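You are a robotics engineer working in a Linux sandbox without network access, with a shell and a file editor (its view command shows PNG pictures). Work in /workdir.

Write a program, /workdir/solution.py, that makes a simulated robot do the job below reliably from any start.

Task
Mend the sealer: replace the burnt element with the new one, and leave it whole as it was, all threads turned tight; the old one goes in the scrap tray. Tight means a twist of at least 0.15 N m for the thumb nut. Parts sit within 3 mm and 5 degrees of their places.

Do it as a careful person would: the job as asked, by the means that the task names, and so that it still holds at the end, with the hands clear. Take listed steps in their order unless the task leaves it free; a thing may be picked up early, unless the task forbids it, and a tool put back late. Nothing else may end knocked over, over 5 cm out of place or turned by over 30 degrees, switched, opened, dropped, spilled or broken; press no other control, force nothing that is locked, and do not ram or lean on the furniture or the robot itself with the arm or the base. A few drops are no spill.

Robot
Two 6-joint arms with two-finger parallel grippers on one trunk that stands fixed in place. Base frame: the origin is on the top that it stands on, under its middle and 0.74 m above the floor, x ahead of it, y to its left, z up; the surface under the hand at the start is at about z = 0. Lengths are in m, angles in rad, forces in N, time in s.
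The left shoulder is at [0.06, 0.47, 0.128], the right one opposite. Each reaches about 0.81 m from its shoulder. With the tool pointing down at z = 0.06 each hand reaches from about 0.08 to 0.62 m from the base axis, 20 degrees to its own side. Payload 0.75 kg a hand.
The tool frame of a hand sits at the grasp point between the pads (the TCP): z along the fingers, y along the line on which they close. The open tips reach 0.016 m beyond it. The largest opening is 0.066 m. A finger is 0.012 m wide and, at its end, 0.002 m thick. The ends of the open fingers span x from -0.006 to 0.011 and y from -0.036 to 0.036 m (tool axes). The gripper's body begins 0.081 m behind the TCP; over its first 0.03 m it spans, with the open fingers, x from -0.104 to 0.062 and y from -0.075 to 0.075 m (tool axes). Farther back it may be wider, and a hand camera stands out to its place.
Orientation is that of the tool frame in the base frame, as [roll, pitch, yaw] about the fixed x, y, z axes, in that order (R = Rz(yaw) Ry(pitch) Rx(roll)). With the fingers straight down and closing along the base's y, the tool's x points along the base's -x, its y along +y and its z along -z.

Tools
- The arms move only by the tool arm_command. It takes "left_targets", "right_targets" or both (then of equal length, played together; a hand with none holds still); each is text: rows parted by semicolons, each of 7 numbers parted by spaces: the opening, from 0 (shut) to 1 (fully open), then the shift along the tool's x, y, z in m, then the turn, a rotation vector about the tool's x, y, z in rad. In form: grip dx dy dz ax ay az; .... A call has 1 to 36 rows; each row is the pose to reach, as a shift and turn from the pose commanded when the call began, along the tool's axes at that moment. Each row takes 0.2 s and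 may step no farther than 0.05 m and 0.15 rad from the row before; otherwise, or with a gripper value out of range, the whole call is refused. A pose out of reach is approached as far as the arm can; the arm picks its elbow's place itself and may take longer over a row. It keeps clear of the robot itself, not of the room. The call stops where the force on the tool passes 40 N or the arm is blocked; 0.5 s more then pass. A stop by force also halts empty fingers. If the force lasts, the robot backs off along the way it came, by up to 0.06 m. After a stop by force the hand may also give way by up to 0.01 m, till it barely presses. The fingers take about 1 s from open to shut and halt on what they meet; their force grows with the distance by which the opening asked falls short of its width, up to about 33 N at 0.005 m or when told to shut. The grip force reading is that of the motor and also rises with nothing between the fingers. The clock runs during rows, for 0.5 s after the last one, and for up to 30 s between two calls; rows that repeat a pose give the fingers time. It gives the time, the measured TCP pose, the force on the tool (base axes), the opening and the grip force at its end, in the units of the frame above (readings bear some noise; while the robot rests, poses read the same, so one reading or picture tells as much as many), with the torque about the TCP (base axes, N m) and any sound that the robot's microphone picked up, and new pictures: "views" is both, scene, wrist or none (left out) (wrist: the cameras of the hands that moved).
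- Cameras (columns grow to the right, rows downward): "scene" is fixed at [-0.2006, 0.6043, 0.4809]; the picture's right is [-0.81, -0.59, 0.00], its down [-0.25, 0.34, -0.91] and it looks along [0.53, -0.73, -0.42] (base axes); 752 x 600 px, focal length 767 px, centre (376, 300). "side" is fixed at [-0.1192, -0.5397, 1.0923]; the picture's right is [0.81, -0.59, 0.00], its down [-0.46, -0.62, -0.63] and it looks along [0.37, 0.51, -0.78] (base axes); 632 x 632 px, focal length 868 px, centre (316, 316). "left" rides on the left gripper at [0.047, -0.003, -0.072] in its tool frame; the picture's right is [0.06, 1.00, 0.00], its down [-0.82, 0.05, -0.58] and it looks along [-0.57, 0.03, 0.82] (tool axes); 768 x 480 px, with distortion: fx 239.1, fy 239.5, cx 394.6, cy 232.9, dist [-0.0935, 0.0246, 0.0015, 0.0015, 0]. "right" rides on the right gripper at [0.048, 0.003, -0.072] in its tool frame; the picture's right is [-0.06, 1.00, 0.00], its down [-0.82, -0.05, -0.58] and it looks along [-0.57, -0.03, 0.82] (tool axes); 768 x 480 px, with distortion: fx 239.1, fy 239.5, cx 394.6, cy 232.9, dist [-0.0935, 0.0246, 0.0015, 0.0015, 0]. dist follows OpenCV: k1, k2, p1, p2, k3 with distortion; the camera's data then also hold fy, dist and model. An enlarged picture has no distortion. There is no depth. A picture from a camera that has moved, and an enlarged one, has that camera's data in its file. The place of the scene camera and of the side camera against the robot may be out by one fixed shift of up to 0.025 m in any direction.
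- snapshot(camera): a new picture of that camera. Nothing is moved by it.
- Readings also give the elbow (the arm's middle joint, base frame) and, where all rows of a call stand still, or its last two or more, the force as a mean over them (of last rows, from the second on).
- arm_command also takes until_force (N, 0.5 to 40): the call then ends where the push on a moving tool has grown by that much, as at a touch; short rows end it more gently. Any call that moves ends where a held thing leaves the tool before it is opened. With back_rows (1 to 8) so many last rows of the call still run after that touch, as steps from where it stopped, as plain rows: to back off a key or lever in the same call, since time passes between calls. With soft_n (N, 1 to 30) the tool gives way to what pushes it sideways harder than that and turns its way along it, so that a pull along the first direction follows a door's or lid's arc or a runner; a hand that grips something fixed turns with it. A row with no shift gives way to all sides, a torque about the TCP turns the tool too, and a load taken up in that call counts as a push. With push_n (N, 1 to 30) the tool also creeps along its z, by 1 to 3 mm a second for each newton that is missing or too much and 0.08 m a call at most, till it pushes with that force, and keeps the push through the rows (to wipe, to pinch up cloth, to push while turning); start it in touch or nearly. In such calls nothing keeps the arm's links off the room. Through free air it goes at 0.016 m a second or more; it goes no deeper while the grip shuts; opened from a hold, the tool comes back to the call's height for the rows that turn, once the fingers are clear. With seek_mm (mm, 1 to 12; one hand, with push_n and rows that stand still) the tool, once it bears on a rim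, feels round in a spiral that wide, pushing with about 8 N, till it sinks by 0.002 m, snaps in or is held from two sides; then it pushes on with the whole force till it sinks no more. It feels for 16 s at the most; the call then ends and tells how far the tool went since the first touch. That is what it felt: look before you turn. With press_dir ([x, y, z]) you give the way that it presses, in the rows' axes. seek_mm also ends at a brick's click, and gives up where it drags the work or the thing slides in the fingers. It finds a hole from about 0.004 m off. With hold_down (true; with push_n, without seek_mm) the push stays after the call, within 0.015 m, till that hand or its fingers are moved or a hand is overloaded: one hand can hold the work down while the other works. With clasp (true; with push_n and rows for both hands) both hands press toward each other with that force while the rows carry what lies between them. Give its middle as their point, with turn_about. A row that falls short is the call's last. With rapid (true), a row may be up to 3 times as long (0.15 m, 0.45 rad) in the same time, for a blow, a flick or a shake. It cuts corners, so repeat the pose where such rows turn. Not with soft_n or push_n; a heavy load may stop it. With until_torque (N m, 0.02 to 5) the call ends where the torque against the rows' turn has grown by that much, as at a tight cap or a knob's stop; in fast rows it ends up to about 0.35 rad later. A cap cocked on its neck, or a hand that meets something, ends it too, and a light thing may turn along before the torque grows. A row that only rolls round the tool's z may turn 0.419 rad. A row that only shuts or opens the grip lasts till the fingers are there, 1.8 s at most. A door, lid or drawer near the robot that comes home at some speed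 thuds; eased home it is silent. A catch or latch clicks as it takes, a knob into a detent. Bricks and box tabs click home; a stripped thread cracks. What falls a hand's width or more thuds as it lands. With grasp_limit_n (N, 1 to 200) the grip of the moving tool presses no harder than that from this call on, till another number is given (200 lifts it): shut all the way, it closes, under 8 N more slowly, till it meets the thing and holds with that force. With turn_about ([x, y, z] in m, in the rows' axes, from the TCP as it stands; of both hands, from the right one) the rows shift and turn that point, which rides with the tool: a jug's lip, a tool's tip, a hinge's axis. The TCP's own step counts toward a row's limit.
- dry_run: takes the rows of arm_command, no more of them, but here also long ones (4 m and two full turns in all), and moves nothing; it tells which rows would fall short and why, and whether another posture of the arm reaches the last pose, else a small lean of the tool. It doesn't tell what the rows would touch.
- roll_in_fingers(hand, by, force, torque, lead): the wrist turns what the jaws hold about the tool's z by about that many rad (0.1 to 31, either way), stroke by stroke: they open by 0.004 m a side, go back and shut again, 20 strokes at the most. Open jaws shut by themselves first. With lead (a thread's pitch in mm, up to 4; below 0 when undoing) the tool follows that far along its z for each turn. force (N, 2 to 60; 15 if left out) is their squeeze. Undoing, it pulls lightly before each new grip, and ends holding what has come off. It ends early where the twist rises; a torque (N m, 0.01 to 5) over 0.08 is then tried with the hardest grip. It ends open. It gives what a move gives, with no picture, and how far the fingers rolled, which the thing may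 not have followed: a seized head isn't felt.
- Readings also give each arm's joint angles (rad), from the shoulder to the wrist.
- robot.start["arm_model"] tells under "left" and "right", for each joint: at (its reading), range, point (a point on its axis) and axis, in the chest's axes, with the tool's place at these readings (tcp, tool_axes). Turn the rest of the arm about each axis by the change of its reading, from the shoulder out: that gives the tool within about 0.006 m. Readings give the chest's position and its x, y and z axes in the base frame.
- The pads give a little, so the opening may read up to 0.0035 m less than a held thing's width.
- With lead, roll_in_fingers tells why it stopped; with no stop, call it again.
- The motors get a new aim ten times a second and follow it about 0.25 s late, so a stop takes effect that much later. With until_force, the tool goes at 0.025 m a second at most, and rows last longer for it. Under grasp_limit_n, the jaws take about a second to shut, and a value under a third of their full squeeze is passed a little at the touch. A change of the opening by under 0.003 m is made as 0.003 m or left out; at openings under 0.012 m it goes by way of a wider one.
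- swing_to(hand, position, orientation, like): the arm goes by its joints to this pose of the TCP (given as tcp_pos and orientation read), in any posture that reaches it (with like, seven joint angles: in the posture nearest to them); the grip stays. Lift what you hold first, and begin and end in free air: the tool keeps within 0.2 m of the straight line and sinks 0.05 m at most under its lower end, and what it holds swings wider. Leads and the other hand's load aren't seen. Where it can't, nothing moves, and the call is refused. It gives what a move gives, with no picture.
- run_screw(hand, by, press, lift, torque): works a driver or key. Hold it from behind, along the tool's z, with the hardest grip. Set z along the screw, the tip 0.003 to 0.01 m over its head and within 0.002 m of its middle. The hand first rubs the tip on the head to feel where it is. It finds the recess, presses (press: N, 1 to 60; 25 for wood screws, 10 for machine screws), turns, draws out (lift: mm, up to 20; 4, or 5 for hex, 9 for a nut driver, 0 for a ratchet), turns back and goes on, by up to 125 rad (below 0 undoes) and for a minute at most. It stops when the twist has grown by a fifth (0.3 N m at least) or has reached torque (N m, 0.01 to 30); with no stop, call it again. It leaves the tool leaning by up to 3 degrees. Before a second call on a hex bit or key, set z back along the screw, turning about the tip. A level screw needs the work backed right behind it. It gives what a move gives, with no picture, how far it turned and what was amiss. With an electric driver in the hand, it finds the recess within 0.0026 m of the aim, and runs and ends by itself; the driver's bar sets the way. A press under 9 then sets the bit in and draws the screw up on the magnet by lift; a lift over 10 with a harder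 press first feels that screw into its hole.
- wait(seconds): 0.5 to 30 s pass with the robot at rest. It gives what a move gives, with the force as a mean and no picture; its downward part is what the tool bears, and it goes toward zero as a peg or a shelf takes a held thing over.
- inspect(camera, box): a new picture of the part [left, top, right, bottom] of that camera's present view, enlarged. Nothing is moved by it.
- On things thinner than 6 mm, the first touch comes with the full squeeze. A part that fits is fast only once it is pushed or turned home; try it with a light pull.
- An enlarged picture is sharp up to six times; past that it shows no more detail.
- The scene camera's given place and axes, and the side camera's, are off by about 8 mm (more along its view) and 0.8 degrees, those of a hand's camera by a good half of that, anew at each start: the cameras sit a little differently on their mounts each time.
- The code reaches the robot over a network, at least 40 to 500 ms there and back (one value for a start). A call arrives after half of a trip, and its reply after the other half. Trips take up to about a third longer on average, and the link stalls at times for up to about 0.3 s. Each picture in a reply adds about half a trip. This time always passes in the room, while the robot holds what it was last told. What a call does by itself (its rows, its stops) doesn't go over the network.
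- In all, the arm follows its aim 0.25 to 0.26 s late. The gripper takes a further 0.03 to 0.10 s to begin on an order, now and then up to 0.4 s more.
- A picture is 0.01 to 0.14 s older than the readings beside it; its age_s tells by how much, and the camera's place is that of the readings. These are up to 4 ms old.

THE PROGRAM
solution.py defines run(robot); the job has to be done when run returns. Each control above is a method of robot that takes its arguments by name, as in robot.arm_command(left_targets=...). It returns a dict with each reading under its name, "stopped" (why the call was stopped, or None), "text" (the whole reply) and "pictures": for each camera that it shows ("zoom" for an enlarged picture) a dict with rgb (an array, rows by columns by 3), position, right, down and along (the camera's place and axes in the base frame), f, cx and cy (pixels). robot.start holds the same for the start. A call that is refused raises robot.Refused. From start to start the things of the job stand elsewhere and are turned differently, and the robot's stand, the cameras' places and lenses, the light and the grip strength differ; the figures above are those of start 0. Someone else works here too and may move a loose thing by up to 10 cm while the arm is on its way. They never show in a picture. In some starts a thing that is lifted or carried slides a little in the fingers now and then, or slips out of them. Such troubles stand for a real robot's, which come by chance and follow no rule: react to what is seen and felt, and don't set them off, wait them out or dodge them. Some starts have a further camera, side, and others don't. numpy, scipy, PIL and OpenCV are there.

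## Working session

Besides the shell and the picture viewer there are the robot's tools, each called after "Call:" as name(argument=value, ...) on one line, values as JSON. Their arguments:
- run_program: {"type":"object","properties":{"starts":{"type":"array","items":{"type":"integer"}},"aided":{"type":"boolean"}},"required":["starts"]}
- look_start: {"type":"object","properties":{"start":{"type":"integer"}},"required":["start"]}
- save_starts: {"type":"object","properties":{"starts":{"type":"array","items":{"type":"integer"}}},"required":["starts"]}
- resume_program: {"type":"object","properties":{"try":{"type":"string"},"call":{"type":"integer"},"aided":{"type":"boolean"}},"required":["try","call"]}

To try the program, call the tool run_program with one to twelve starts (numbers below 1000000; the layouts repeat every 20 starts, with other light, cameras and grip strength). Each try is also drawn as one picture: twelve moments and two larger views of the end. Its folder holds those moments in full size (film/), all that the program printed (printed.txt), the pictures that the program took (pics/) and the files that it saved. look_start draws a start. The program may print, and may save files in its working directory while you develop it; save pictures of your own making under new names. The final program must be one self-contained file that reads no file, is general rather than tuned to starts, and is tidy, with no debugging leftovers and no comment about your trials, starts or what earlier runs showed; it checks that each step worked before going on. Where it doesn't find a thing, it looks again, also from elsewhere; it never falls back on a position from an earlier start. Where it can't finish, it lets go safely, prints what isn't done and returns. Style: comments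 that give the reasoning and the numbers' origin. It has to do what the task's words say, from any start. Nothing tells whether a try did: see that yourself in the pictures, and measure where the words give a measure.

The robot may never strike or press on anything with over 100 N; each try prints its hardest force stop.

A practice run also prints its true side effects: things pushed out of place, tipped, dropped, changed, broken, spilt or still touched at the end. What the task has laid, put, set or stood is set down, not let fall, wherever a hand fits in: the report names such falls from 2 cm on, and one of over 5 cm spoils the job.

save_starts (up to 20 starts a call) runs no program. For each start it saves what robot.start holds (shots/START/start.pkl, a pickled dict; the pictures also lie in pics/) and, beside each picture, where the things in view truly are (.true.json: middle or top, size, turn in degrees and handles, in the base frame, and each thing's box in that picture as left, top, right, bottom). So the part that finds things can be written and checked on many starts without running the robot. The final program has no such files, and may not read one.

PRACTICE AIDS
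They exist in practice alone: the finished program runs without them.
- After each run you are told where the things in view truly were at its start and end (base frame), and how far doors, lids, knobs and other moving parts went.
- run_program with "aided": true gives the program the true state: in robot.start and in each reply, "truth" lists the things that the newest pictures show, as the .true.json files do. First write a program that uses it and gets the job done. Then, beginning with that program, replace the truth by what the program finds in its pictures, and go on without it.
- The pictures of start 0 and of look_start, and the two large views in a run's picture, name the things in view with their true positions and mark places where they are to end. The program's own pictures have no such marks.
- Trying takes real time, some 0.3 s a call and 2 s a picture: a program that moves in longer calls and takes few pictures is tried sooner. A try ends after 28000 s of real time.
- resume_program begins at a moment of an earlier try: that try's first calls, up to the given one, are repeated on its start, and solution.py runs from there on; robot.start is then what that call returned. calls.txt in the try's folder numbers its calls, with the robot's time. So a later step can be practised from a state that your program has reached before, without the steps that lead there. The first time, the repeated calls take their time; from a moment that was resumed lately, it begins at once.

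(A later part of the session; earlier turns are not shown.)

View /workdir/my/all_scene.png

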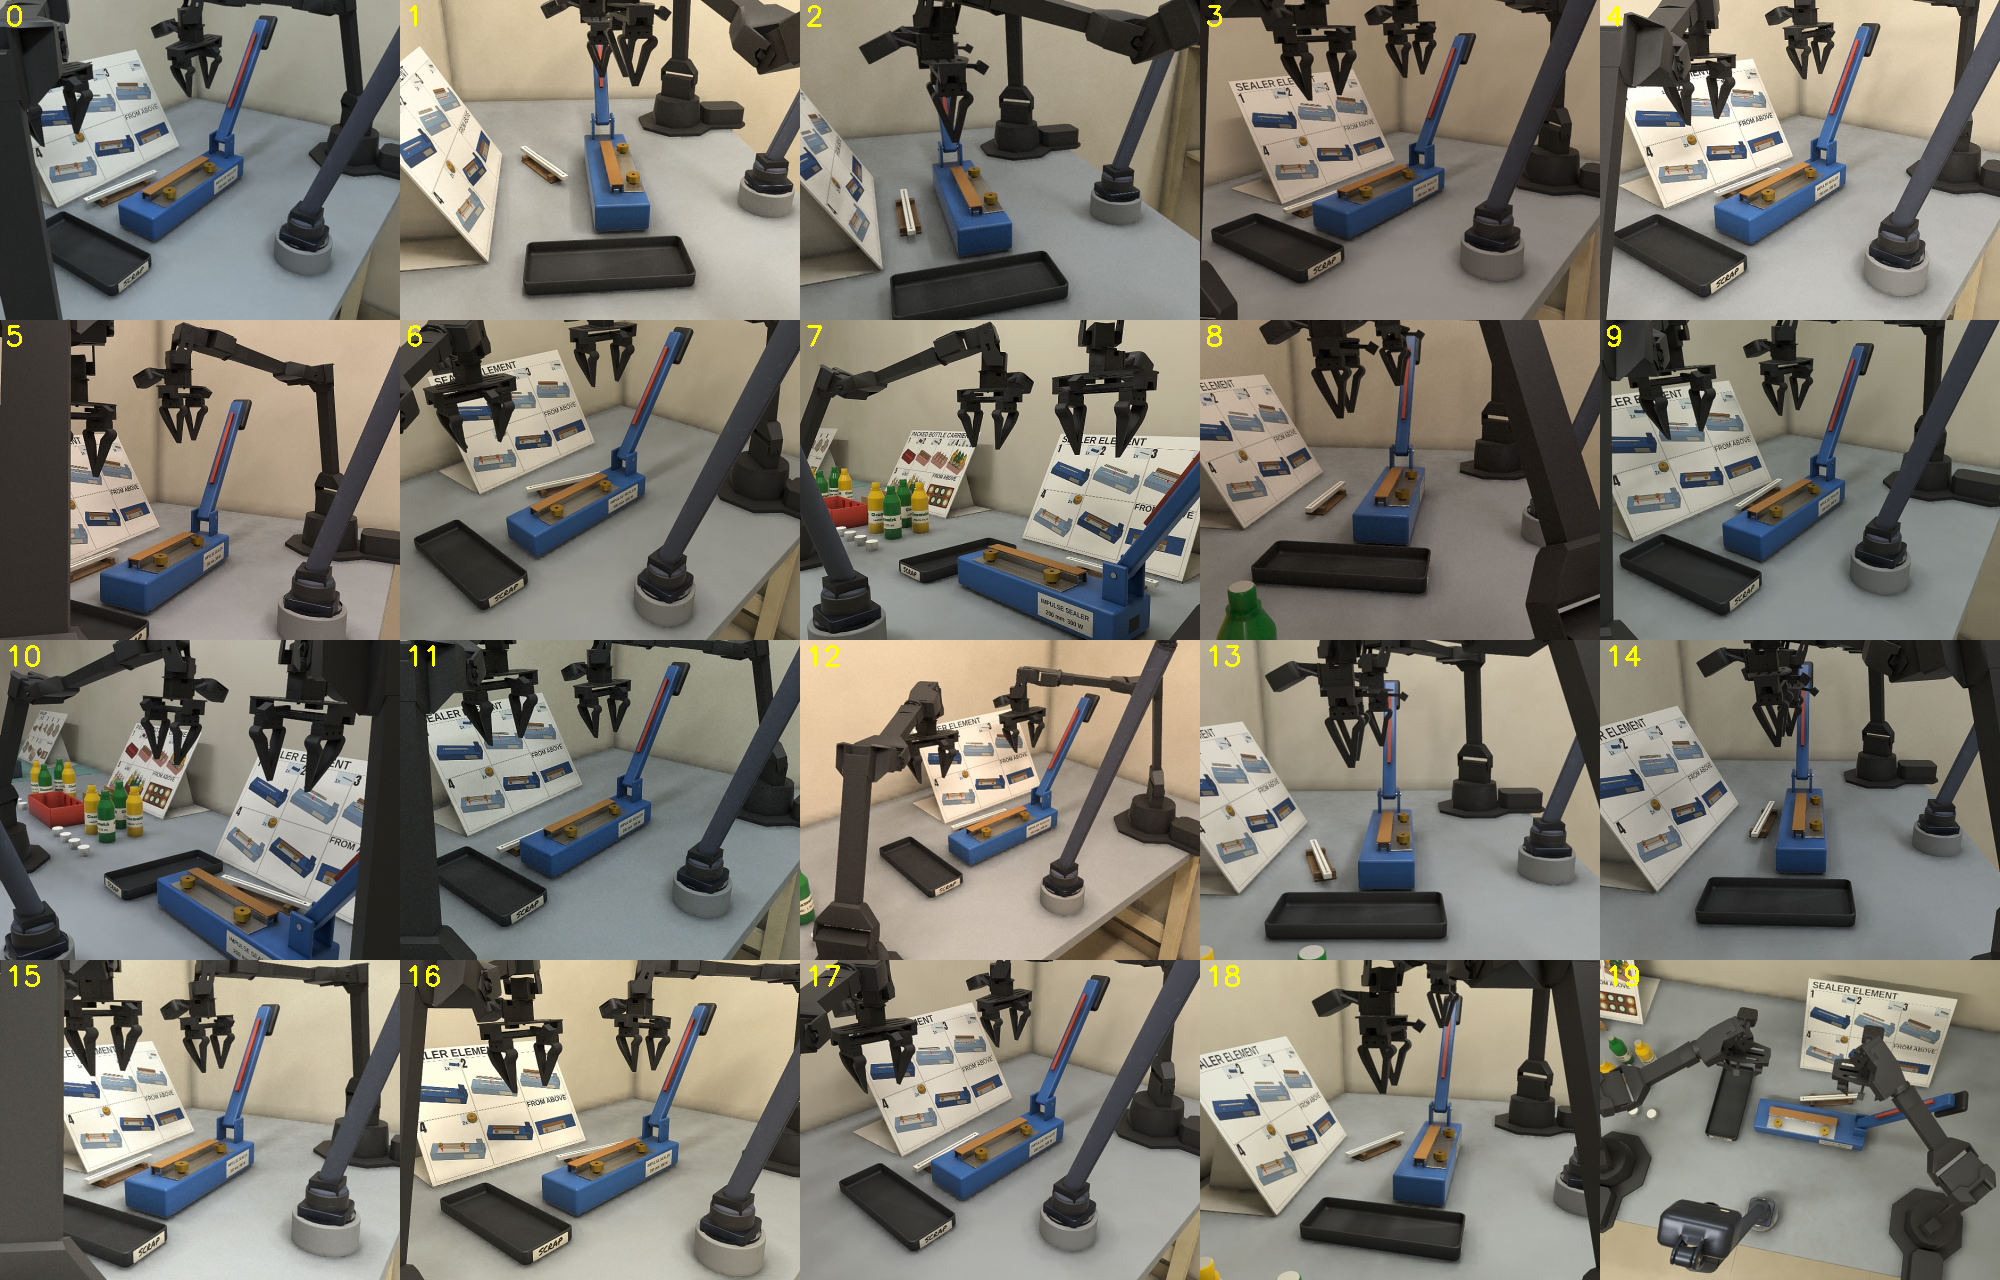

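```bash
cd /workdir; cat > solution.py <<'EOF'
import numpy as np, cv2
def proj(p, X):
    d=np.array(X)-p['position']
    z=d@p['along']
    return p['cx']+p['f']*(d@p['right'])/z, p['cy']+p['f']*(d@p['down'])/z
def run(robot):
    s=robot.start
    th={t['name']:t for t in s['truth']} if isinstance(s['truth'],list) else None
    print(type(s['truth']), s['truth'])
    for cam in ['scene','side']:
        p=s['pictures'][cam]
        for name,r in [('leaflet',0.24),('element cover',0.12),('new element',0.11)]:
            c=th[name]['centre']
            u,v=proj(p,c); d=np.linalg.norm(np.array(c)-p['position']); h=p['f']*r/d
            H,W=p['rgb'].shape[:2]
            try:
                z=robot.inspect(camera=cam,box=[int(max(0,u-h)),int(max(0,v-h*.7)),int(min(W,u+h)),int(min(H,v+h*.7))])
                print({k:(v if k!='rgb' else v.shape) for k,v in z['pictures']['zoom'].items()}, z['text'])
            except Exception as e: print(e)
EOF
```

```text
(no output)
```

Call:
run_program(starts=[19,3,13], aided=true)

```text
start 19: the program ran to its end; ended at 3 s after 6 calls; force stops 0; side effects: none; picture: runs/002_start19/film.png
truly, at the start (base frame, m): new element middle [0.396, -0.136, 0.021], turned -76.0 degrees; element cover middle [0.278, -0.065, 0.067], turned -90.0 degrees; thumb nut middle [0.263, 0.005, 0.07], turned -90.0 degrees; thumb nut middle [0.263, -0.135, 0.07], turned -90.0 degrees; scrap top [0.327, 0.175, 0.004], turned -90.0 degrees; spare sealer arm middle [0.297, -0.35, 0.25], turned to 125.0 degrees (shut 0.0, open 125.0); scrap tray middle [0.327, 0.175, 0.013], turned -90.0 degrees; spare sealer middle [0.291, -0.09, 0.056], turned -90.0 degrees; element rest middle [0.396, -0.136, 0.008], turned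 -76.0 degrees; leaflet middle [0.589, -0.226, 0.133], turned -89.0 degrees; bottle cap middle [0.237, 0.405, 0.011], turned 90.0 degrees; refill bottle middle [0.327, 0.465, 0.07], turned -168.0 degrees; refill bottle middle [0.412, 0.465, 0.07], turned -121.0 degrees; bottle cap middle [0.237, 0.465, 0.011], turned 90.0 degrees
truly, at the end (base frame, m): new element middle [0.396, -0.136, 0.021], turned -76.0 degrees; element cover middle [0.278, -0.065, 0.067], turned -90.0 degrees; thumb nut middle [0.263, 0.005, 0.07], turned -90.0 degrees; thumb nut middle [0.263, -0.135, 0.07], turned -90.0 degrees; scrap top [0.327, 0.175, 0.004], turned -90.0 degrees; spare sealer arm middle [0.297, -0.35, 0.25], turned to 125.0 degrees (shut 0.0, open 125.0); scrap tray middle [0.327, 0.175, 0.013], turned -90.0 degrees; spare sealer middle [0.291, -0.09, 0.056], turned -90.0 degrees; element rest middle [0.396, -0.136, 0.008], turned -76.0 degrees; leaflet middle [0.589, -0.226, 0.133], turned -89.0 degrees; bottle cap middle [0.237, 0.405, 0.011], turned 90.0 degrees; refill bottle middle [0.327, 0.465, 0.07], turned -168.0 degrees; refill bottle middle [0.412, 0.465, 0.07], turned -121.0 degrees; bottle cap middle [0.237, 0.465, 0.011], turned 90.0 degrees
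truly, parts that move: spare sealer arm turns from 0 (shut) to 125 (open) degrees: 125 at the start, 125 to 125 on the way, 125 at the end
0.589, -0.226, 0.133], 'size': [0.42, 0.193, 0.265], 'yaw': -89.0, 'tilt': 0, 'foot_top_z': [0.0, 0.265]}, {'name': 'bottle cap', 'centre': [0.237, 0.405, 0.011], 'size': [0.029, 0.029, 0.022], 'yaw': 90.0, 'tilt': 0, 'foot_top_z': [0.0, 0.022]}, {'name': 'refill bottle', 'centre': [0.327, 0.465, 0.07], 'size': [0.046, 0.046, 0.139], 'yaw': -168.0, 'tilt': 0, 'foot_top_z': [0.0, 0.139]}, {'name': 'refill bottle', 'centre': [0.412, 0.465, 0.07], 'size': [0.046, 0.046, 0.139], 'yaw': -121.0, 'tilt': 0, 'foot_top_z': [0.0, 0.139]}, {'name': 'bottle cap', 'centre': [0.237, 0.465, 0.011], 'size': [0.029, 0.029, 0.022], 'yaw': 90.0, 'tilt': 0, 'foot_top_z': [0.0, 0.022]}]
{'position': array([-0.1579, -0.1697,  1.2924]), 'right': array([ 0.1933, -0.9811,  0.    ]), 'down': array([-0.9174, -0.1807, -0.3547]), 'along': array([ 0.348 ,  0.0685, -0.935 ]), 'f': 2159.7, 'cx': 55.0, 'cy': 725.8, 'age_s': 0.077, 'rgb': (600, 752, 3)} 2.62 times; it has an f, cx and cy of its own
{'position': array([-0.1579, -0.1697,  1.2924]), 'right': array([ 0.1933, -0.9811,  0.    ]), 'down': array([-0.9174, -0.1807, -0.3547]), 'along': array([ 0.348 ,  0.0685, -0.935 ]), 'f': 4077.8, 'cx': 435.4, 'cy': 253.0, 'age_s': 0.077, 'rgb': (600, 752, 3)} 4.95 times; it has an f, cx and cy of its own
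{'position': array([-0.1579, -0.1697,  1.2924]), 'right': array([ 0.1933, -0.9811,  0.    ]), 'down': array([-0.9174, -0.1807, -0.3547]), 'along': array([ 0.348 ,  0.0685, -0.935 ]), 'f': 4731.5, 'cx': 126.3, 'cy': 518.1, 'age_s': 0.092, 'rgb': (600, 752, 3)} 5.74 times; it has an f, cx and cy of its own
{'position': array([0.0037, 0.3488, 0.8573]), 'right': array([-0.9025, -0.4307,  0.    ]), 'down': array([-0.3584,  0.751 , -0.5546]), 'along': array([ 0.2389, -0.5005, -0.8321]), 'f': 1610.5, 'cx': 718.4, 'cy': 692.2, 'age_s': 0.08, 'rgb': (632, 632, 3)} 2.27 times; it has an f, cx and cy of its own
{'position': array([0.0037, 0.3488, 0.8573]), 'right': array([-0.9025, -0.4307,  0.    ]), 'down': array([-0.3584,  0.751 , -0.5546]), 'along': array([ 0.2389, -0.5005, -0.8321]), 'f': 2459.9, 'cx': 500.0, 'cy': 239.6, 'age_s': 0.096, 'rgb': (632, 632, 3)} 3.47 times; it has an f, cx and cy of its own
{'position': array([0.0037, 0.3488, 0.8573]), 'right': array([-0.9025, -0.4307,  0.    ]), 'down': array([-0.3584,  0.751 , -0.5546]), 'along': array([ 0.2389, -0.5005, -0.8321]), 'f': 2984.7, 'cx': 737.3, 'cy': 436.1, 'age_s': 0.075, 'rgb': (632, 632, 3)} 4.21 times; it has an f, cx and cy of its own

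start 3: the program ran to its end; ended at 1 s after 6 calls; force stops 0; side effects: none; picture: runs/002_start3/film.png
truly, at the start (base frame, m): new element middle [0.408, -0.015, 0.021], turned -95.0 degrees; element cover middle [0.278, -0.065, 0.067], turned -90.0 degrees; thumb nut middle [0.263, 0.005, 0.07], turned -90.0 degrees; thumb nut middle [0.263, -0.135, 0.07], turned -90.0 degrees; burnt element middle [0.297, -0.065, 0.069], turned -90.0 degrees; scrap top [0.327, 0.175, 0.004], turned -90.0 degrees; spare sealer arm middle [0.297, -0.35, 0.25], turned to 125.0 degrees (shut 0.0, open 125.0); spare sealer middle [0.291, -0.09, 0.056], turned -90.0 degrees; scrap tray middle [0.327, 0.175, 0.013], turned -90.0 degrees; element rest middle [0.408, -0.015, 0.008], turned -95.0 degrees; leaflet middle [0.587, -0.172, 0.133], turned -89.0 degrees; bottle cap middle [0.237, 0.405, 0.011], turned 90.0 degrees; refill bottle middle [0.327, 0.465, 0.07], turned -168.0 degrees
truly, at the end (base frame, m): new element middle [0.408, -0.015, 0.021], turned -95.0 degrees; element cover middle [0.278, -0.065, 0.067], turned -90.0 degrees; thumb nut middle [0.263, 0.005, 0.07], turned -90.0 degrees; thumb nut middle [0.263, -0.135, 0.07], turned -90.0 degrees; burnt element middle [0.297, -0.065, 0.069], turned -90.0 degrees; scrap top [0.327, 0.175, 0.004], turned -90.0 degrees; spare sealer arm middle [0.297, -0.35, 0.25], turned to 125.0 degrees (shut 0.0, open 125.0); spare sealer middle [0.291, -0.09, 0.056], turned -90.0 degrees; scrap tray middle [0.327, 0.175, 0.013], turned -90.0 degrees; element rest middle [0.408, -0.015, 0.008], turned -95.0 degrees; leaflet middle [0.587, -0.172, 0.133], turned -89.0 degrees; bottle cap middle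 [0.237, 0.405, 0.011], turned 90.0 degrees; refill bottle middle [0.327, 0.465, 0.07], turned -168.0 degrees
truly, parts that move: spare sealer arm turns from 0 (shut) to 125 (open) degrees: 125 at the start, 125 to 125 on the way, 125 at the end
e': [0.327, 0.175, 0.013], 'size': [0.1, 0.25, 0.025], 'yaw': -90.0, 'tilt': 0, 'foot_top_z': [0.0, 0.025]}, {'name': 'element rest', 'centre': [0.408, -0.015, 0.008], 'size': [0.14, 0.04, 0.016], 'yaw': -95.0, 'tilt': 0, 'foot_top_z': [0.0, 0.016]}, {'name': 'leaflet', 'centre': [0.587, -0.172, 0.133], 'size': [0.42, 0.193, 0.265], 'yaw': -89.0, 'tilt': 0, 'foot_top_z': [0.0, 0.265]}, {'name': 'bottle cap', 'centre': [0.237, 0.405, 0.011], 'size': [0.029, 0.029, 0.022], 'yaw': 90.0, 'tilt': 0, 'foot_top_z': [0.0, 0.022]}, {'name': 'refill bottle', 'centre': [0.327, 0.465, 0.07], 'size': [0.046, 0.046, 0.139], 'yaw': -168.0, 'tilt': 0, 'foot_top_z': [0.0, 0.139]}]
{'position': array([-0.2325,  0.5753,  0.3575]), 'right': array([-0.799 , -0.6014,  0.    ]), 'down': array([-0.1611,  0.214 , -0.9635]), 'along': array([ 0.5794, -0.7698, -0.2678]), 'f': 1776.7, 'cx': 705.8, 'cy': 423.1, 'age_s': 0.046, 'rgb': (600, 752, 3)} 2.20 times; it has an f, cx and cy of its own
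{'position': array([-0.2325,  0.5753,  0.3575]), 'right': array([-0.799 , -0.6014,  0.    ]), 'down': array([-0.1611,  0.214 , -0.9635]), 'along': array([ 0.5794, -0.7698, -0.2678]), 'f': 2724.9, 'cx': 448.5, 'cy': 111.2, 'age_s': 0.036, 'rgb': (600, 752, 3)} 3.37 times; it has an f, cx and cy of its own
{'position': array([-0.2325,  0.5753,  0.3575]), 'right': array([-0.799 , -0.6014,  0.    ]), 'down': array([-0.1611,  0.214 , -0.9635]), 'along': array([ 0.5794, -0.7698, -0.2678]), 'f': 3198.1, 'cx': 926.1, 'cy': -28.5, 'age_s': 0.027, 'rgb': (600, 752, 3)} 3.96 times; it has an f, cx and cy of its own
{'position': array([0.6159, 0.716 , 0.9807]), 'right': array([-0.9281,  0.3723,  0.    ]), 'down': array([ 0.2652,  0.6613, -0.7017]), 'along': array([-0.2612, -0.6513, -0.7125]), 'f': 2078.4, 'cx': 756.5, 'cy': 317.2, 'age_s': 0.021, 'rgb': (632, 632, 3)} 2.39 times; it has an f, cx and cy of its own
{'position': array([0.6159, 0.716 , 0.9807]), 'right': array([-0.9281,  0.3723,  0.    ]), 'down': array([ 0.2652,  0.6613, -0.7017]), 'along': array([-0.2612, -0.6513, -0.7125]), 'f': 3285.7, 'cx': 257.3, 'cy': 227.1, 'age_s': 0.035, 'rgb': (632, 632, 3)} 3.78 times; it has an f, cx and cy of its own
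{'position': array([0.6159, 0.716 , 0.9807]), 'right': array([-0.9281,  0.3723,  0.    ]), 'down': array([ 0.2652,  0.6613, -0.7017]), 'along': array([-0.2612, -0.6513, -0.7125]), 'f': 3517.3, 'cx': 546.9, 'cy': -72.9, 'age_s': 0.049, 'rgb': (632, 632, 3)} 4.05 times; it has an f, cx and cy of its own

start 13: the program ran to its end; ended at 4 s after 6 calls; force stops 0; side effects: none; picture: runs/002_start13/film.png
truly, at the start (base frame, m): new element middle [0.426, -0.037, 0.021], turned -71.0 degrees; element cover middle [0.278, -0.065, 0.067], turned -90.0 degrees; thumb nut middle [0.263, 0.005, 0.07], turned -90.0 degrees; thumb nut middle [0.263, -0.135, 0.07], turned -90.0 degrees; burnt element middle [0.297, -0.065, 0.069], turned -90.0 degrees; scrap top [0.327, 0.175, 0.004], turned -90.0 degrees; spare sealer arm middle [0.297, -0.35, 0.25], turned to 125.0 degrees (shut 0.0, open 125.0); spare sealer middle [0.291, -0.09, 0.056], turned -90.0 degrees; scrap tray middle [0.327, 0.175, 0.013], turned -90.0 degrees; element rest middle [0.426, -0.037, 0.008], turned -71.0 degrees; leaflet middle [0.623, -0.126, 0.133], turned -93.0 degrees; bottle cap middle [0.237, 0.405, 0.011], turned 90.0 degrees; refill bottle middle [0.327, 0.465, 0.07], turned -168.0 degrees; refill bottle middle [0.412, 0.465, 0.07], turned -121.0 degrees; bottle cap middle [0.237, 0.465, 0.011], turned 90.0 degrees
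truly, at the end (base frame, m): new element middle [0.426, -0.037, 0.021], turned -71.0 degrees; element cover middle [0.278, -0.065, 0.067], turned -90.0 degrees; thumb nut middle [0.263, 0.005, 0.07], turned -90.0 degrees; thumb nut middle [0.263, -0.135, 0.07], turned -90.0 degrees; burnt element middle [0.297, -0.065, 0.069], turned -90.0 degrees; scrap top [0.327, 0.175, 0.004], turned -90.0 degrees; spare sealer arm middle [0.297, -0.35, 0.25], turned to 125.0 degrees (shut 0.0, open 125.0); spare sealer middle [0.291, -0.09, 0.056], turned -90.0 degrees; scrap tray middle [0.327, 0.175, 0.013], turned -90.0 degrees; element rest middle [0.426, -0.037, 0.008], turned -71.0 degrees; leaflet middle [0.623, -0.126, 0.133], turned -93.0 degrees; bottle cap middle [0.237, 0.405, 0.011], turned 90.0 degrees; refill bottle middle [0.327, 0.465, 0.07], turned -168.0 degrees; refill bottle middle [0.412, 0.465, 0.07], turned -121.0 degrees; bottle cap middle [0.237, 0.465, 0.011], turned 90.0 degrees
truly, parts that move: spare sealer arm turns from 0 (shut) to 125 (open) degrees: 125 at the start, 125 to 125 on the way, 125 at the end
.623, -0.126, 0.133], 'size': [0.42, 0.193, 0.265], 'yaw': -93.0, 'tilt': 0, 'foot_top_z': [0.0, 0.265]}, {'name': 'bottle cap', 'centre': [0.237, 0.405, 0.011], 'size': [0.029, 0.029, 0.022], 'yaw': 90.0, 'tilt': 0, 'foot_top_z': [0.0, 0.022]}, {'name': 'refill bottle', 'centre': [0.327, 0.465, 0.07], 'size': [0.046, 0.046, 0.139], 'yaw': -168.0, 'tilt': 0, 'foot_top_z': [0.0, 0.139]}, {'name': 'refill bottle', 'centre': [0.412, 0.465, 0.07], 'size': [0.046, 0.046, 0.139], 'yaw': -121.0, 'tilt': 0, 'foot_top_z': [0.0, 0.139]}, {'name': 'bottle cap', 'centre': [0.237, 0.465, 0.011], 'size': [0.029, 0.029, 0.022], 'yaw': 90.0, 'tilt': 0,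 'foot_top_z': [0.0, 0.022]}]
{'position': array([0.2643, 0.7584, 0.3263]), 'right': array([-0.9999, -0.0167,  0.    ]), 'down': array([-0.0039,  0.2335, -0.9723]), 'along': array([ 0.0162, -0.9722, -0.2336]), 'f': 1736.5, 'cx': 811.5, 'cy': 338.8, 'age_s': 0.025, 'rgb': (600, 752, 3)} 2.16 times; it has an f, cx and cy of its own
{'position': array([0.2643, 0.7584, 0.3263]), 'right': array([-0.9999, -0.0167,  0.    ]), 'down': array([-0.0039,  0.2335, -0.9723]), 'along': array([ 0.0162, -0.9722, -0.2336]), 'f': 2713.3, 'cx': 377.7, 'cy': 112.8, 'age_s': 0.04, 'rgb': (600, 752, 3)} 3.37 times; it has an f, cx and cy of its own
{'position': array([0.2643, 0.7584, 0.3263]), 'right': array([-0.9999, -0.0167,  0.    ]), 'down': array([-0.0039,  0.2335, -0.9723]), 'along': array([ 0.0162, -0.9722, -0.2336]), 'f': 2966.0, 'cx': 895.8, 'cy': -85.2, 'age_s': 0.031, 'rgb': (600, 752, 3)} 3.69 times; it has an f, cx and cy of its own
{'position': array([-0.2092,  0.7083,  0.9278]), 'right': array([-0.8554, -0.5179,  0.    ]), 'down': array([-0.3516,  0.5807, -0.7343]), 'along': array([ 0.3803, -0.6281, -0.6789]), 'f': 1918.5, 'cx': 698.3, 'cy': 586.7, 'age_s': 0.033, 'rgb': (632, 632, 3)} 2.21 times; it has an f, cx and cy of its own
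{'position': array([-0.2092,  0.7083,  0.9278]), 'right': array([-0.8554, -0.5179,  0.    ]), 'down': array([-0.3516,  0.5807, -0.7343]), 'along': array([ 0.3803, -0.6281, -0.6789]), 'f': 3305.4, 'cx': 361.7, 'cy': 285.5, 'age_s': 0.024, 'rgb': (632, 632, 3)} 3.81 times; it has an f, cx and cy of its own
{'position': array([-0.2092,  0.7083,  0.9278]), 'right': array([-0.8554, -0.5179,  0.    ]), 'down': array([-0.3516,  0.5807, -0.7343]), 'along': array([ 0.3803, -0.6281, -0.6789]), 'f': 3837.1, 'cx': 773.4, 'cy': 289.5, 'age_s': 0.029, 'rgb': (632, 632, 3)} 4.42 times; it has an f, cx and cy of its own
```

```bash
cd /workdir; ls -R runs/002_start3; cat runs/002_start3/calls.txt; python3 -c "
import cv2,glob,numpy as np
for s in [3,13,19]:
    fs=sorted(glob.glob(f'runs/002_start{s}/pics/*zoom*.png'))
    ims=[cv2.resize(cv2.imread(f),(660,560)) for f in fs]
    cv2.imwrite(f'my/z{s}.png',np.vstack([np.hstack(ims[:3]),np.hstack(ims[3:6])]))
"
```

```text
runs/002_start3:
calls.txt
film
film.png
pics
printed.txt
solution.py

runs/002_start3/film:
00_0s.png
01_0s.png
02_0s.png
03_0s.png
04_0s.png
05_0s.png
06_1s.png
07_1s.png
08_1s.png
09_1s.png
10_1s.png
11_1s.png

runs/002_start3/pics:
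000_left.json
000_left.png
000_right.json
000_right.png
000_scene.json
000_scene.png
000_side.json
000_side.png
001_zoom.json
001_zoom.png
002_zoom.json
002_zoom.png
003_zoom.json
003_zoom.png
004_zoom.json
004_zoom.png
005_zoom.json
005_zoom.png
006_zoom.json
006_zoom.png
1 0.1 s inspect
2 0.3 s inspect
3 0.5 s inspect
4 0.7 s inspect
5 0.9 s inspect
6 1.1 s inspect
```

View /workdir/my/z3.png

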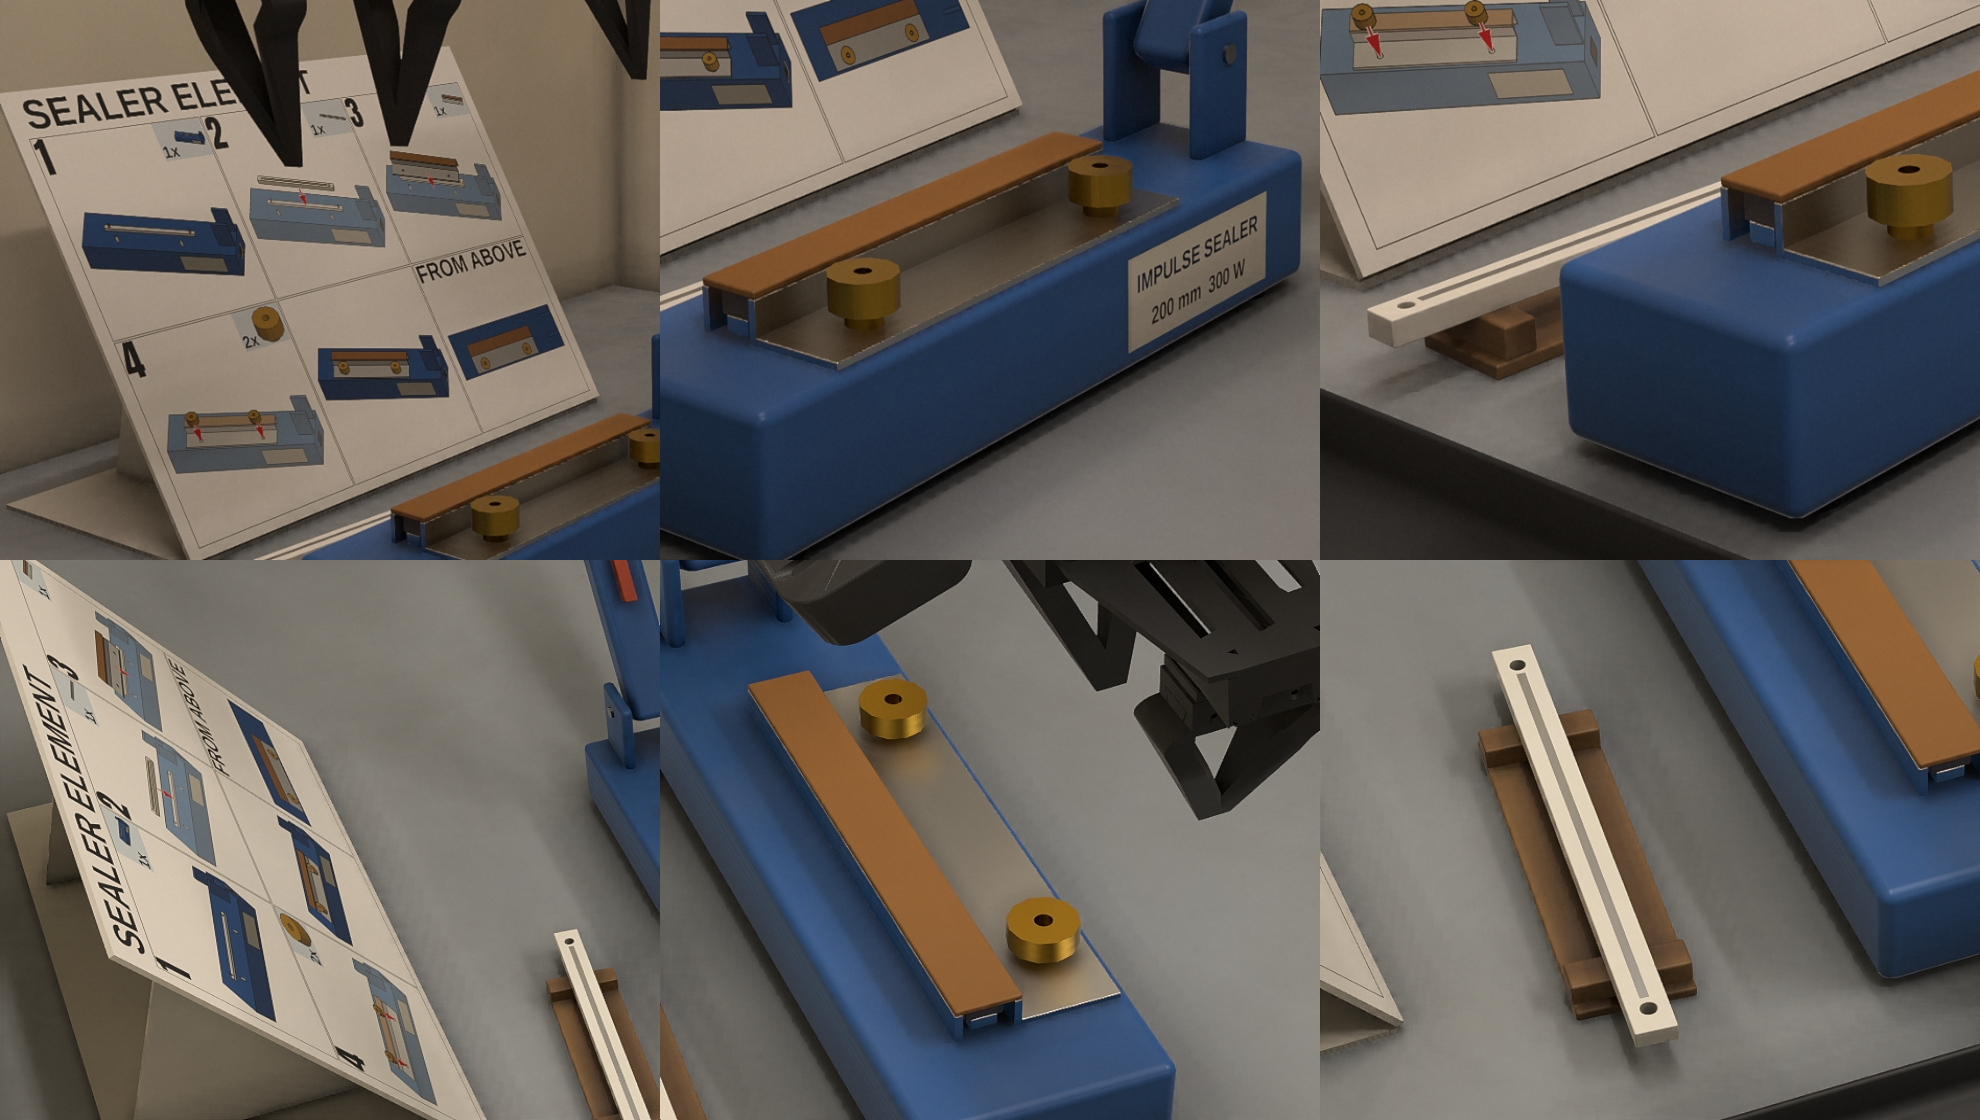

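View /workdir/my/z13.png

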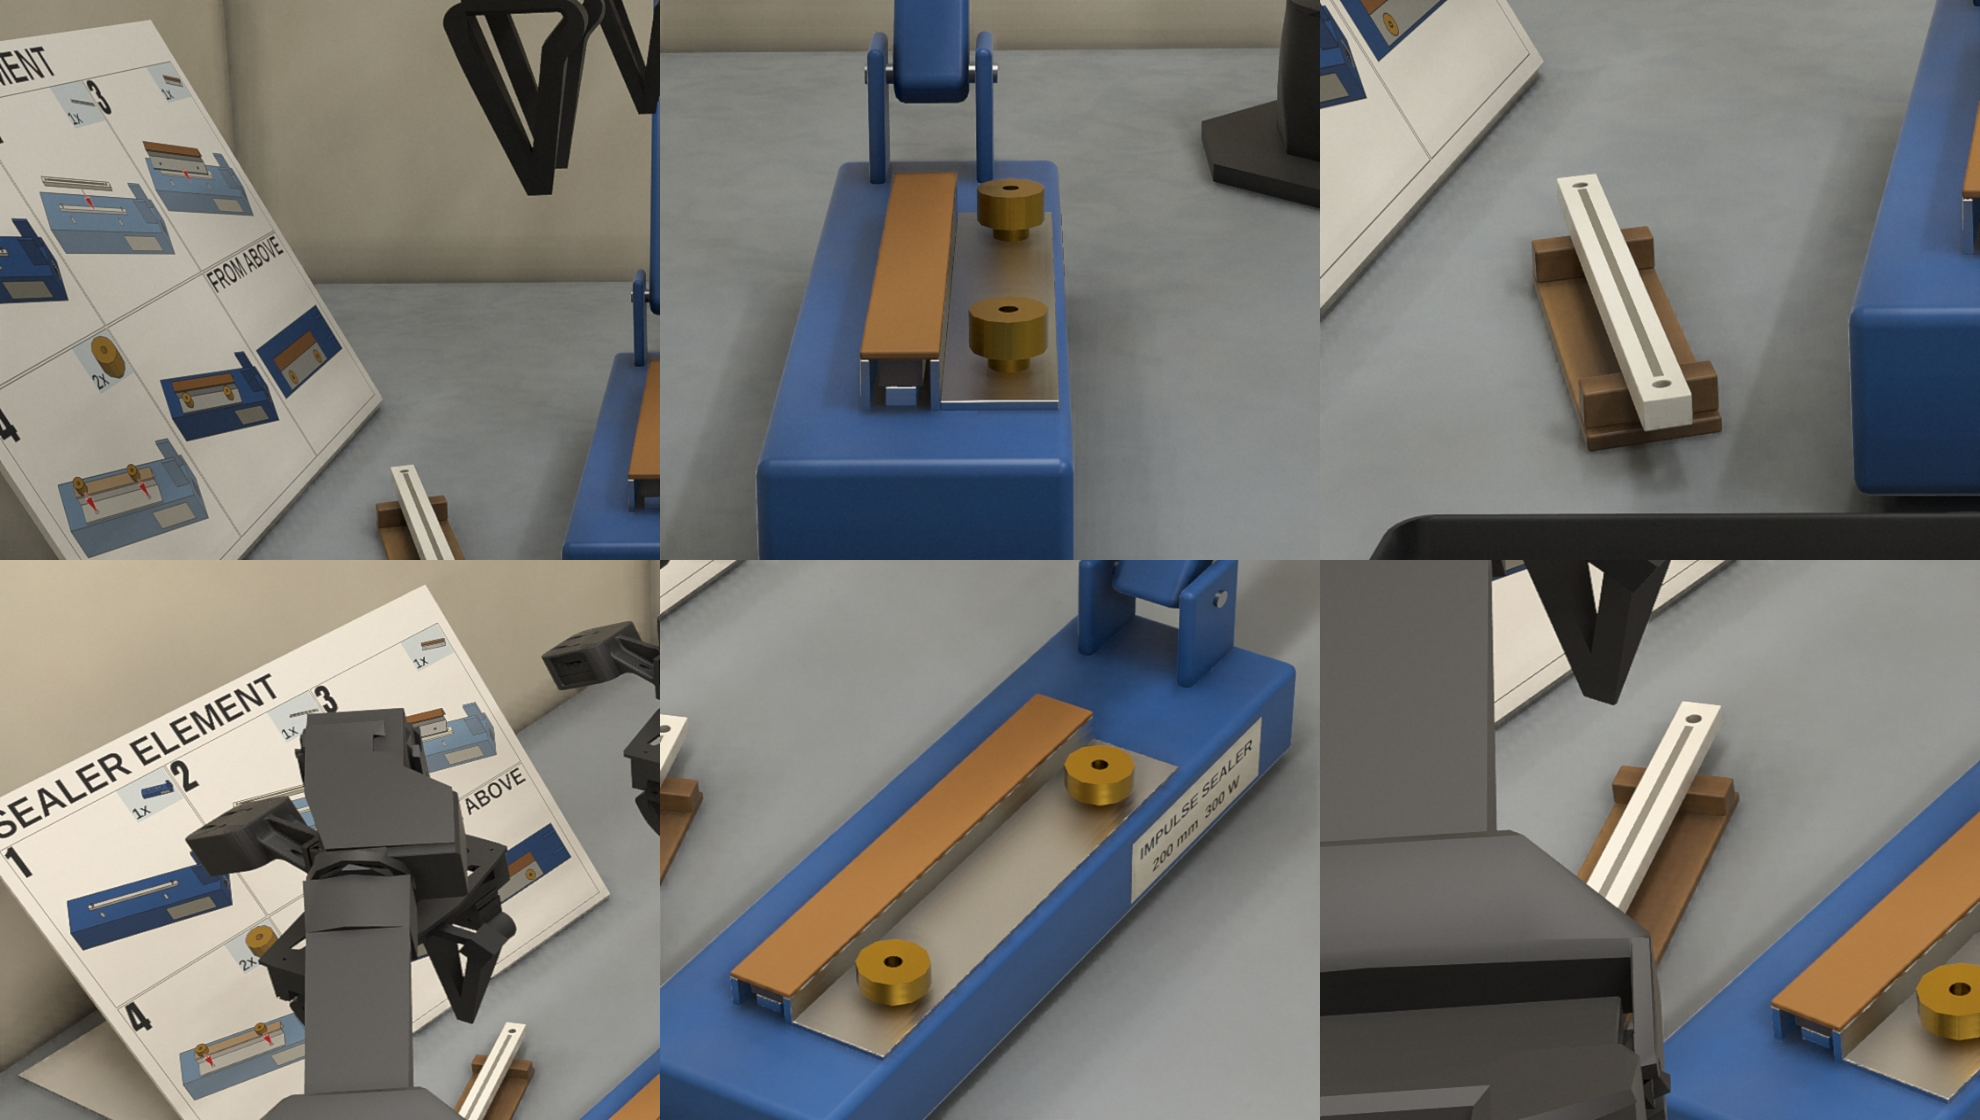

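```bash
cd /workdir; cat > lib0.py <<'EOF'
import numpy as np, cv2, pickle
from scipy.spatial.transform import Rotation as Rot
np.set_printoptions(precision=4,suppress=True,linewidth=160)
def rpy(o): return Rot.from_euler('xyz',o).as_matrix()
def rv(v): return Rot.from_rotvec(v).as_matrix()
def lg(R): return Rot.from_matrix(R).as_rotvec()
DOWN=np.diag([-1.,1,-1])
def down(yaw=0,tilt=0):
    return rv([0,0,np.radians(yaw)])@DOWN@rv([0,np.radians(tilt),0])
class Arm:
    def __init__(s,robot,side):
        s.r=robot; s.side=side; s.read(robot.start); s.cp=s.p.copy(); s.cR=s.R.copy(); s.g=1.0
    def read(s,d):
        s.last=d; s.p=np.array(d[s.side+'_tcp_pos']); s.R=rpy(d[s.side+'_orientation']); s.gap=d[s.side+'_finger_gap']; s.F=np.array(d[s.side+'_wrist_force']); s.q=np.array(d[s.side+'_joint angles']); s.T=np.array(d[s.side+'_ft_torque'])
    def rows(s,p,R,g,step=0.03,rstep=0.12,hold=1):
        d=s.cR.T@(p-s.cp); w=lg(s.cR.T@R)
        n=max(1,int(np.ceil(max(np.linalg.norm(d)/step,np.linalg.norm(w)/rstep))))
        return [[g,*(d*min(i+1,n)/n),*(w*min(i+1,n)/n)] for i in range(n+hold)]
    def go(s,p=None,R=None,g=None,step=0.03,rstep=0.12,hold=1,**kw):
        p=s.cp if p is None else np.array(p,float); R=s.cR if R is None else R; g=s.g if g is None else g
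        rows=s.rows(p,R,g,step,rstep,hold)
        t='; '.join(' '.join('%.5f'%x for x in r) for r in rows)
        d=s.r.arm_command(**{s.side+'_targets':t},**kw)
        s.read(d); s.g=g; s.cp=p.copy(); s.cR=R.copy()
        if d['stopped']: print('STOP',d['stopped']); s.cp=s.p.copy(); s.cR=s.R.copy()
        print(s.side,'t',d['time'],'cmd',p,'err mm',(s.p-p)*1e3,'rot deg',np.degrees(lg(s.R@R.T)).round(2),'F',s.F,'T',s.T,'gap',s.gap,'q',s.q)
        return d
LOG=[]
def keep(name,d,cam):
    LOG.append((name,d['pictures'][cam],{k:v for k,v in d.items() if k!='pictures'}))
def dump(): pickle.dump(LOG,open('log.pkl','wb'))
EOF
cat lib0.py > solution.py; cat >> solution.py <<'EOF'
def run(robot):
    th={t['name']:t for t in robot.start['truth']}
    c=np.array(th['element cover']['centre'])
    R=Arm(robot,'right'); L=Arm(robot,'left')
    L.go([0.25,0.25,0.25])
    for k,(off,yaw,tilt) in enumerate([([0,0,0.16],0,0),([-0.01,0,0.10],0,0),([-0.015,-0.07,0.05],0,0),([-0.015,0.07,0.05],0,0),([0.02,0,0.06],0,0),([0.02,0,0.06],45,0),([0.02,0,0.06],90,0),([0.02,-0.06,0.06],90,0),([0.02,-0.06,0.06],90,20),([0.02,-0.06,0.06],90,-20),([0.02,0.0,0.06],0,0),([0.02,0.02,0.06],-90,0)]):
        d=R.go(c+off,down(yaw,tilt),views='wrist')
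        if k==0: print(d['text'])
        keep('v%d'%k,d,'right')
    d=R.go(c+[0.0,0.0,0.08],down(0),views='wrist')
    for i in range(6): R.go(R.cp+[0.001,0,0])
    for i in range(6): R.go(R.cp+[-0.001,0,0])
    for i in range(6): R.go(R.cp+[0,0.001,0])
    for i in range(6): R.go(R.cp+[0,-0.001,0])
    for i in range(6): R.go(R.cp+[0,0,0.001])
    for i in range(6): R.go(R.cp+[0,0,-0.001])
    for g in [0.7,0.4,0.2,0]:
        d=R.go(g=g,views='wrist'); keep('g%s'%g,d,'right')
    dump()
EOF
```

```text
(no output)
```

Call:
run_program(starts=[3], aided=true)

```text
start 3: the program ran to its end; ended at 74 s after 54 calls; force stops 0; side effects: none; picture: runs/003_start3/film.png
truly, at the start (base frame, m): new element middle [0.408, -0.015, 0.021], turned -95.0 degrees; element cover middle [0.278, -0.065, 0.067], turned -90.0 degrees; thumb nut middle [0.263, 0.005, 0.07], turned -90.0 degrees; thumb nut middle [0.263, -0.135, 0.07], turned -90.0 degrees; burnt element middle [0.297, -0.065, 0.069], turned -90.0 degrees; scrap top [0.327, 0.175, 0.004], turned -90.0 degrees; spare sealer arm middle [0.297, -0.35, 0.25], turned to 125.0 degrees (shut 0.0, open 125.0); spare sealer middle [0.291, -0.09, 0.056], turned -90.0 degrees; scrap tray middle [0.327, 0.175, 0.013], turned -90.0 degrees; element rest middle [0.408, -0.015, 0.008], turned -95.0 degrees; leaflet middle [0.587, -0.172, 0.133], turned -89.0 degrees; bottle cap middle [0.237, 0.405, 0.011], turned 90.0 degrees; refill bottle middle [0.327, 0.465, 0.07], turned -168.0 degrees
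truly, at the end (base frame, m): new element middle [0.408, -0.015, 0.021], turned -95.0 degrees; element cover middle [0.278, -0.065, 0.067], turned -90.0 degrees; thumb nut middle [0.263, 0.005, 0.07], turned -90.0 degrees; thumb nut middle [0.263, -0.135, 0.07], turned -90.0 degrees; burnt element middle [0.297, -0.065, 0.069], turned -90.0 degrees; scrap top [0.327, 0.175, 0.004], turned -90.0 degrees; spare sealer middle [0.291, -0.09, 0.056], turned -90.0 degrees; element rest middle [0.408, -0.015, 0.008], turned -95.0 degrees; scrap tray middle [0.327, 0.175, 0.013], turned -90.0 degrees; bottle cap middle [0.237, 0.405, 0.011], turned 90.0 degrees; refill bottle middle [0.327, 0.465, 0.07], turned -168.0 degrees; spare sealer arm middle [0.297, -0.35, 0.25], turned to 125.0 degrees (shut 0.0, open 125.0); leaflet middle [0.587, -0.172, 0.133], turned -89.0 degrees; bottle cap middle [0.237, 0.465, 0.011], turned 90.0 degrees; refill bottle middle [0.412, 0.465, 0.07], turned -121.0 degrees; bottle cap middle [0.237, 0.525, 0.011], turned 90.0 degrees
truly, parts that move: spare sealer arm turns from 0 (shut) to 125 (open) degrees: 125 at the start, 125 to 125 on the way, 125 at the end
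 err mm [ -0.7   0.7 -11.2] rot deg [-1.41  0.57  0.1 ] F [ 1.9  3.4 -4.3] T [ 0.21 -0.11 -0.02] gap 0.066 q [ 1.08   0.389  0.     1.328 -0.002  1.452  1.079]
right t 60.9 cmd [ 0.278 -0.065  0.152] err mm [ -0.5   0.5 -11.8] rot deg [-1.41  0.57  0.1 ] F [ 1.2  2.5 -3.3] T [ 0.24 -0.13  0.01] gap 0.066 q [ 1.08   0.387  0.     1.328 -0.002  1.452  1.079]
right t 62.0 cmd [ 0.278 -0.065  0.153] err mm [ -0.6   0.2 -12.3] rot deg [-1.52  0.57  0.1 ] F [-1.3 -2.2 -5.2] T [ 0.2  -0.13  0.  ] gap 0.066 q [ 1.08   0.387  0.     1.326 -0.002  1.456  1.079]
right t 63.0 cmd [ 0.278 -0.065  0.152] err mm [ -0.6   0.4 -11. ] rot deg [-1.52  0.57  0.1 ] F [ 0.2 -0.8 -4.7] T [ 0.22 -0.12  0.  ] gap 0.066 q [ 1.08   0.387  0.     1.326 -0.002  1.456  1.079]
right t 64.1 cmd [ 0.278 -0.065  0.151] err mm [-0.5  0.5 -9.6] rot deg [-1.41  0.57  0.16] F [ 1.8  2.9 -2. ] T [-0.06  0.02  0.  ] gap 0.066 q [ 1.079  0.387  0.     1.325 -0.002  1.456  1.079]
right t 65.1 cmd [ 0.278 -0.065  0.15 ] err mm [-0.5  0.4 -8.3] rot deg [-1.41  0.57  0.16] F [ 1.5  4.3 -0.6] T [-0.14  0.04  0.01] gap 0.066 q [ 1.079  0.386  0.     1.325 -0.002  1.456  1.079]
right t 66.1 cmd [ 0.278 -0.065  0.149] err mm [ 0.   1.1 -7.3] rot deg [-1.18  0.4   0.1 ] F [4.2 7.8 1.8] T [-0.23  0.11  0.  ] gap 0.066 q [ 1.079  0.386  0.     1.325 -0.002  1.452  1.077]
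right t 67.1 cmd [ 0.278 -0.065  0.148] err mm [ 0.   1.  -6.3] rot deg [-1.12  0.4   0.1 ] F [3.3 6.4 1.4] T [-0.19  0.1  -0.05] gap 0.066 q [ 1.079  0.386  0.     1.326 -0.002  1.452  1.077]
right t 68.2 cmd [ 0.278 -0.065  0.147] err mm [ 0.4  1.8 -5.3] rot deg [-0.89  0.34  0.09] F [3.4 7.5 1.7] T [-0.21  0.1   0.05] gap 0.066 q [ 1.079  0.386  0.     1.326 -0.002  1.447  1.077]
right t 69.6 cmd [ 0.278 -0.065  0.147] err mm [ 0.6  1.7 -7.7] rot deg [-0.84  0.23  0.09] F [ 5.6 11.3  1.6] T [-0.27  0.08 -0.04] gap 0.046 q [ 1.079  0.386  0.     1.335 -0.002  1.436  1.077]
right t 70.9 cmd [ 0.278 -0.065  0.147] err mm [ 0.3  1.  -7.4] rot deg [-1.01  0.34  0.09] F [ 0.2  0.4 -3.2] T [ 0.21 -0.03 -0.04] gap 0.026 q [ 1.079  0.384  0.     1.335 -0.003  1.44   1.077]
right t 72.2 cmd [ 0.278 -0.065  0.147] err mm [ 0.6  1.5 -7.4] rot deg [-0.84  0.23  0.09] F [3.4 7.8 0.7] T [-0.21  0.07  0.05] gap 0.013 q [ 1.079  0.384  0.     1.335 -0.003  1.436  1.077]
right t 73.5 cmd [ 0.278 -0.065  0.147] err mm [ 0.   1.6 -7.4] rot deg [-0.72  0.4   0.09] F [ 0.5  0.5 -1.7] T [ 0.21 -0.18  0.02] gap 0.0 q [1.079 0.384 0.    1.335 0.    1.436 1.075]
```

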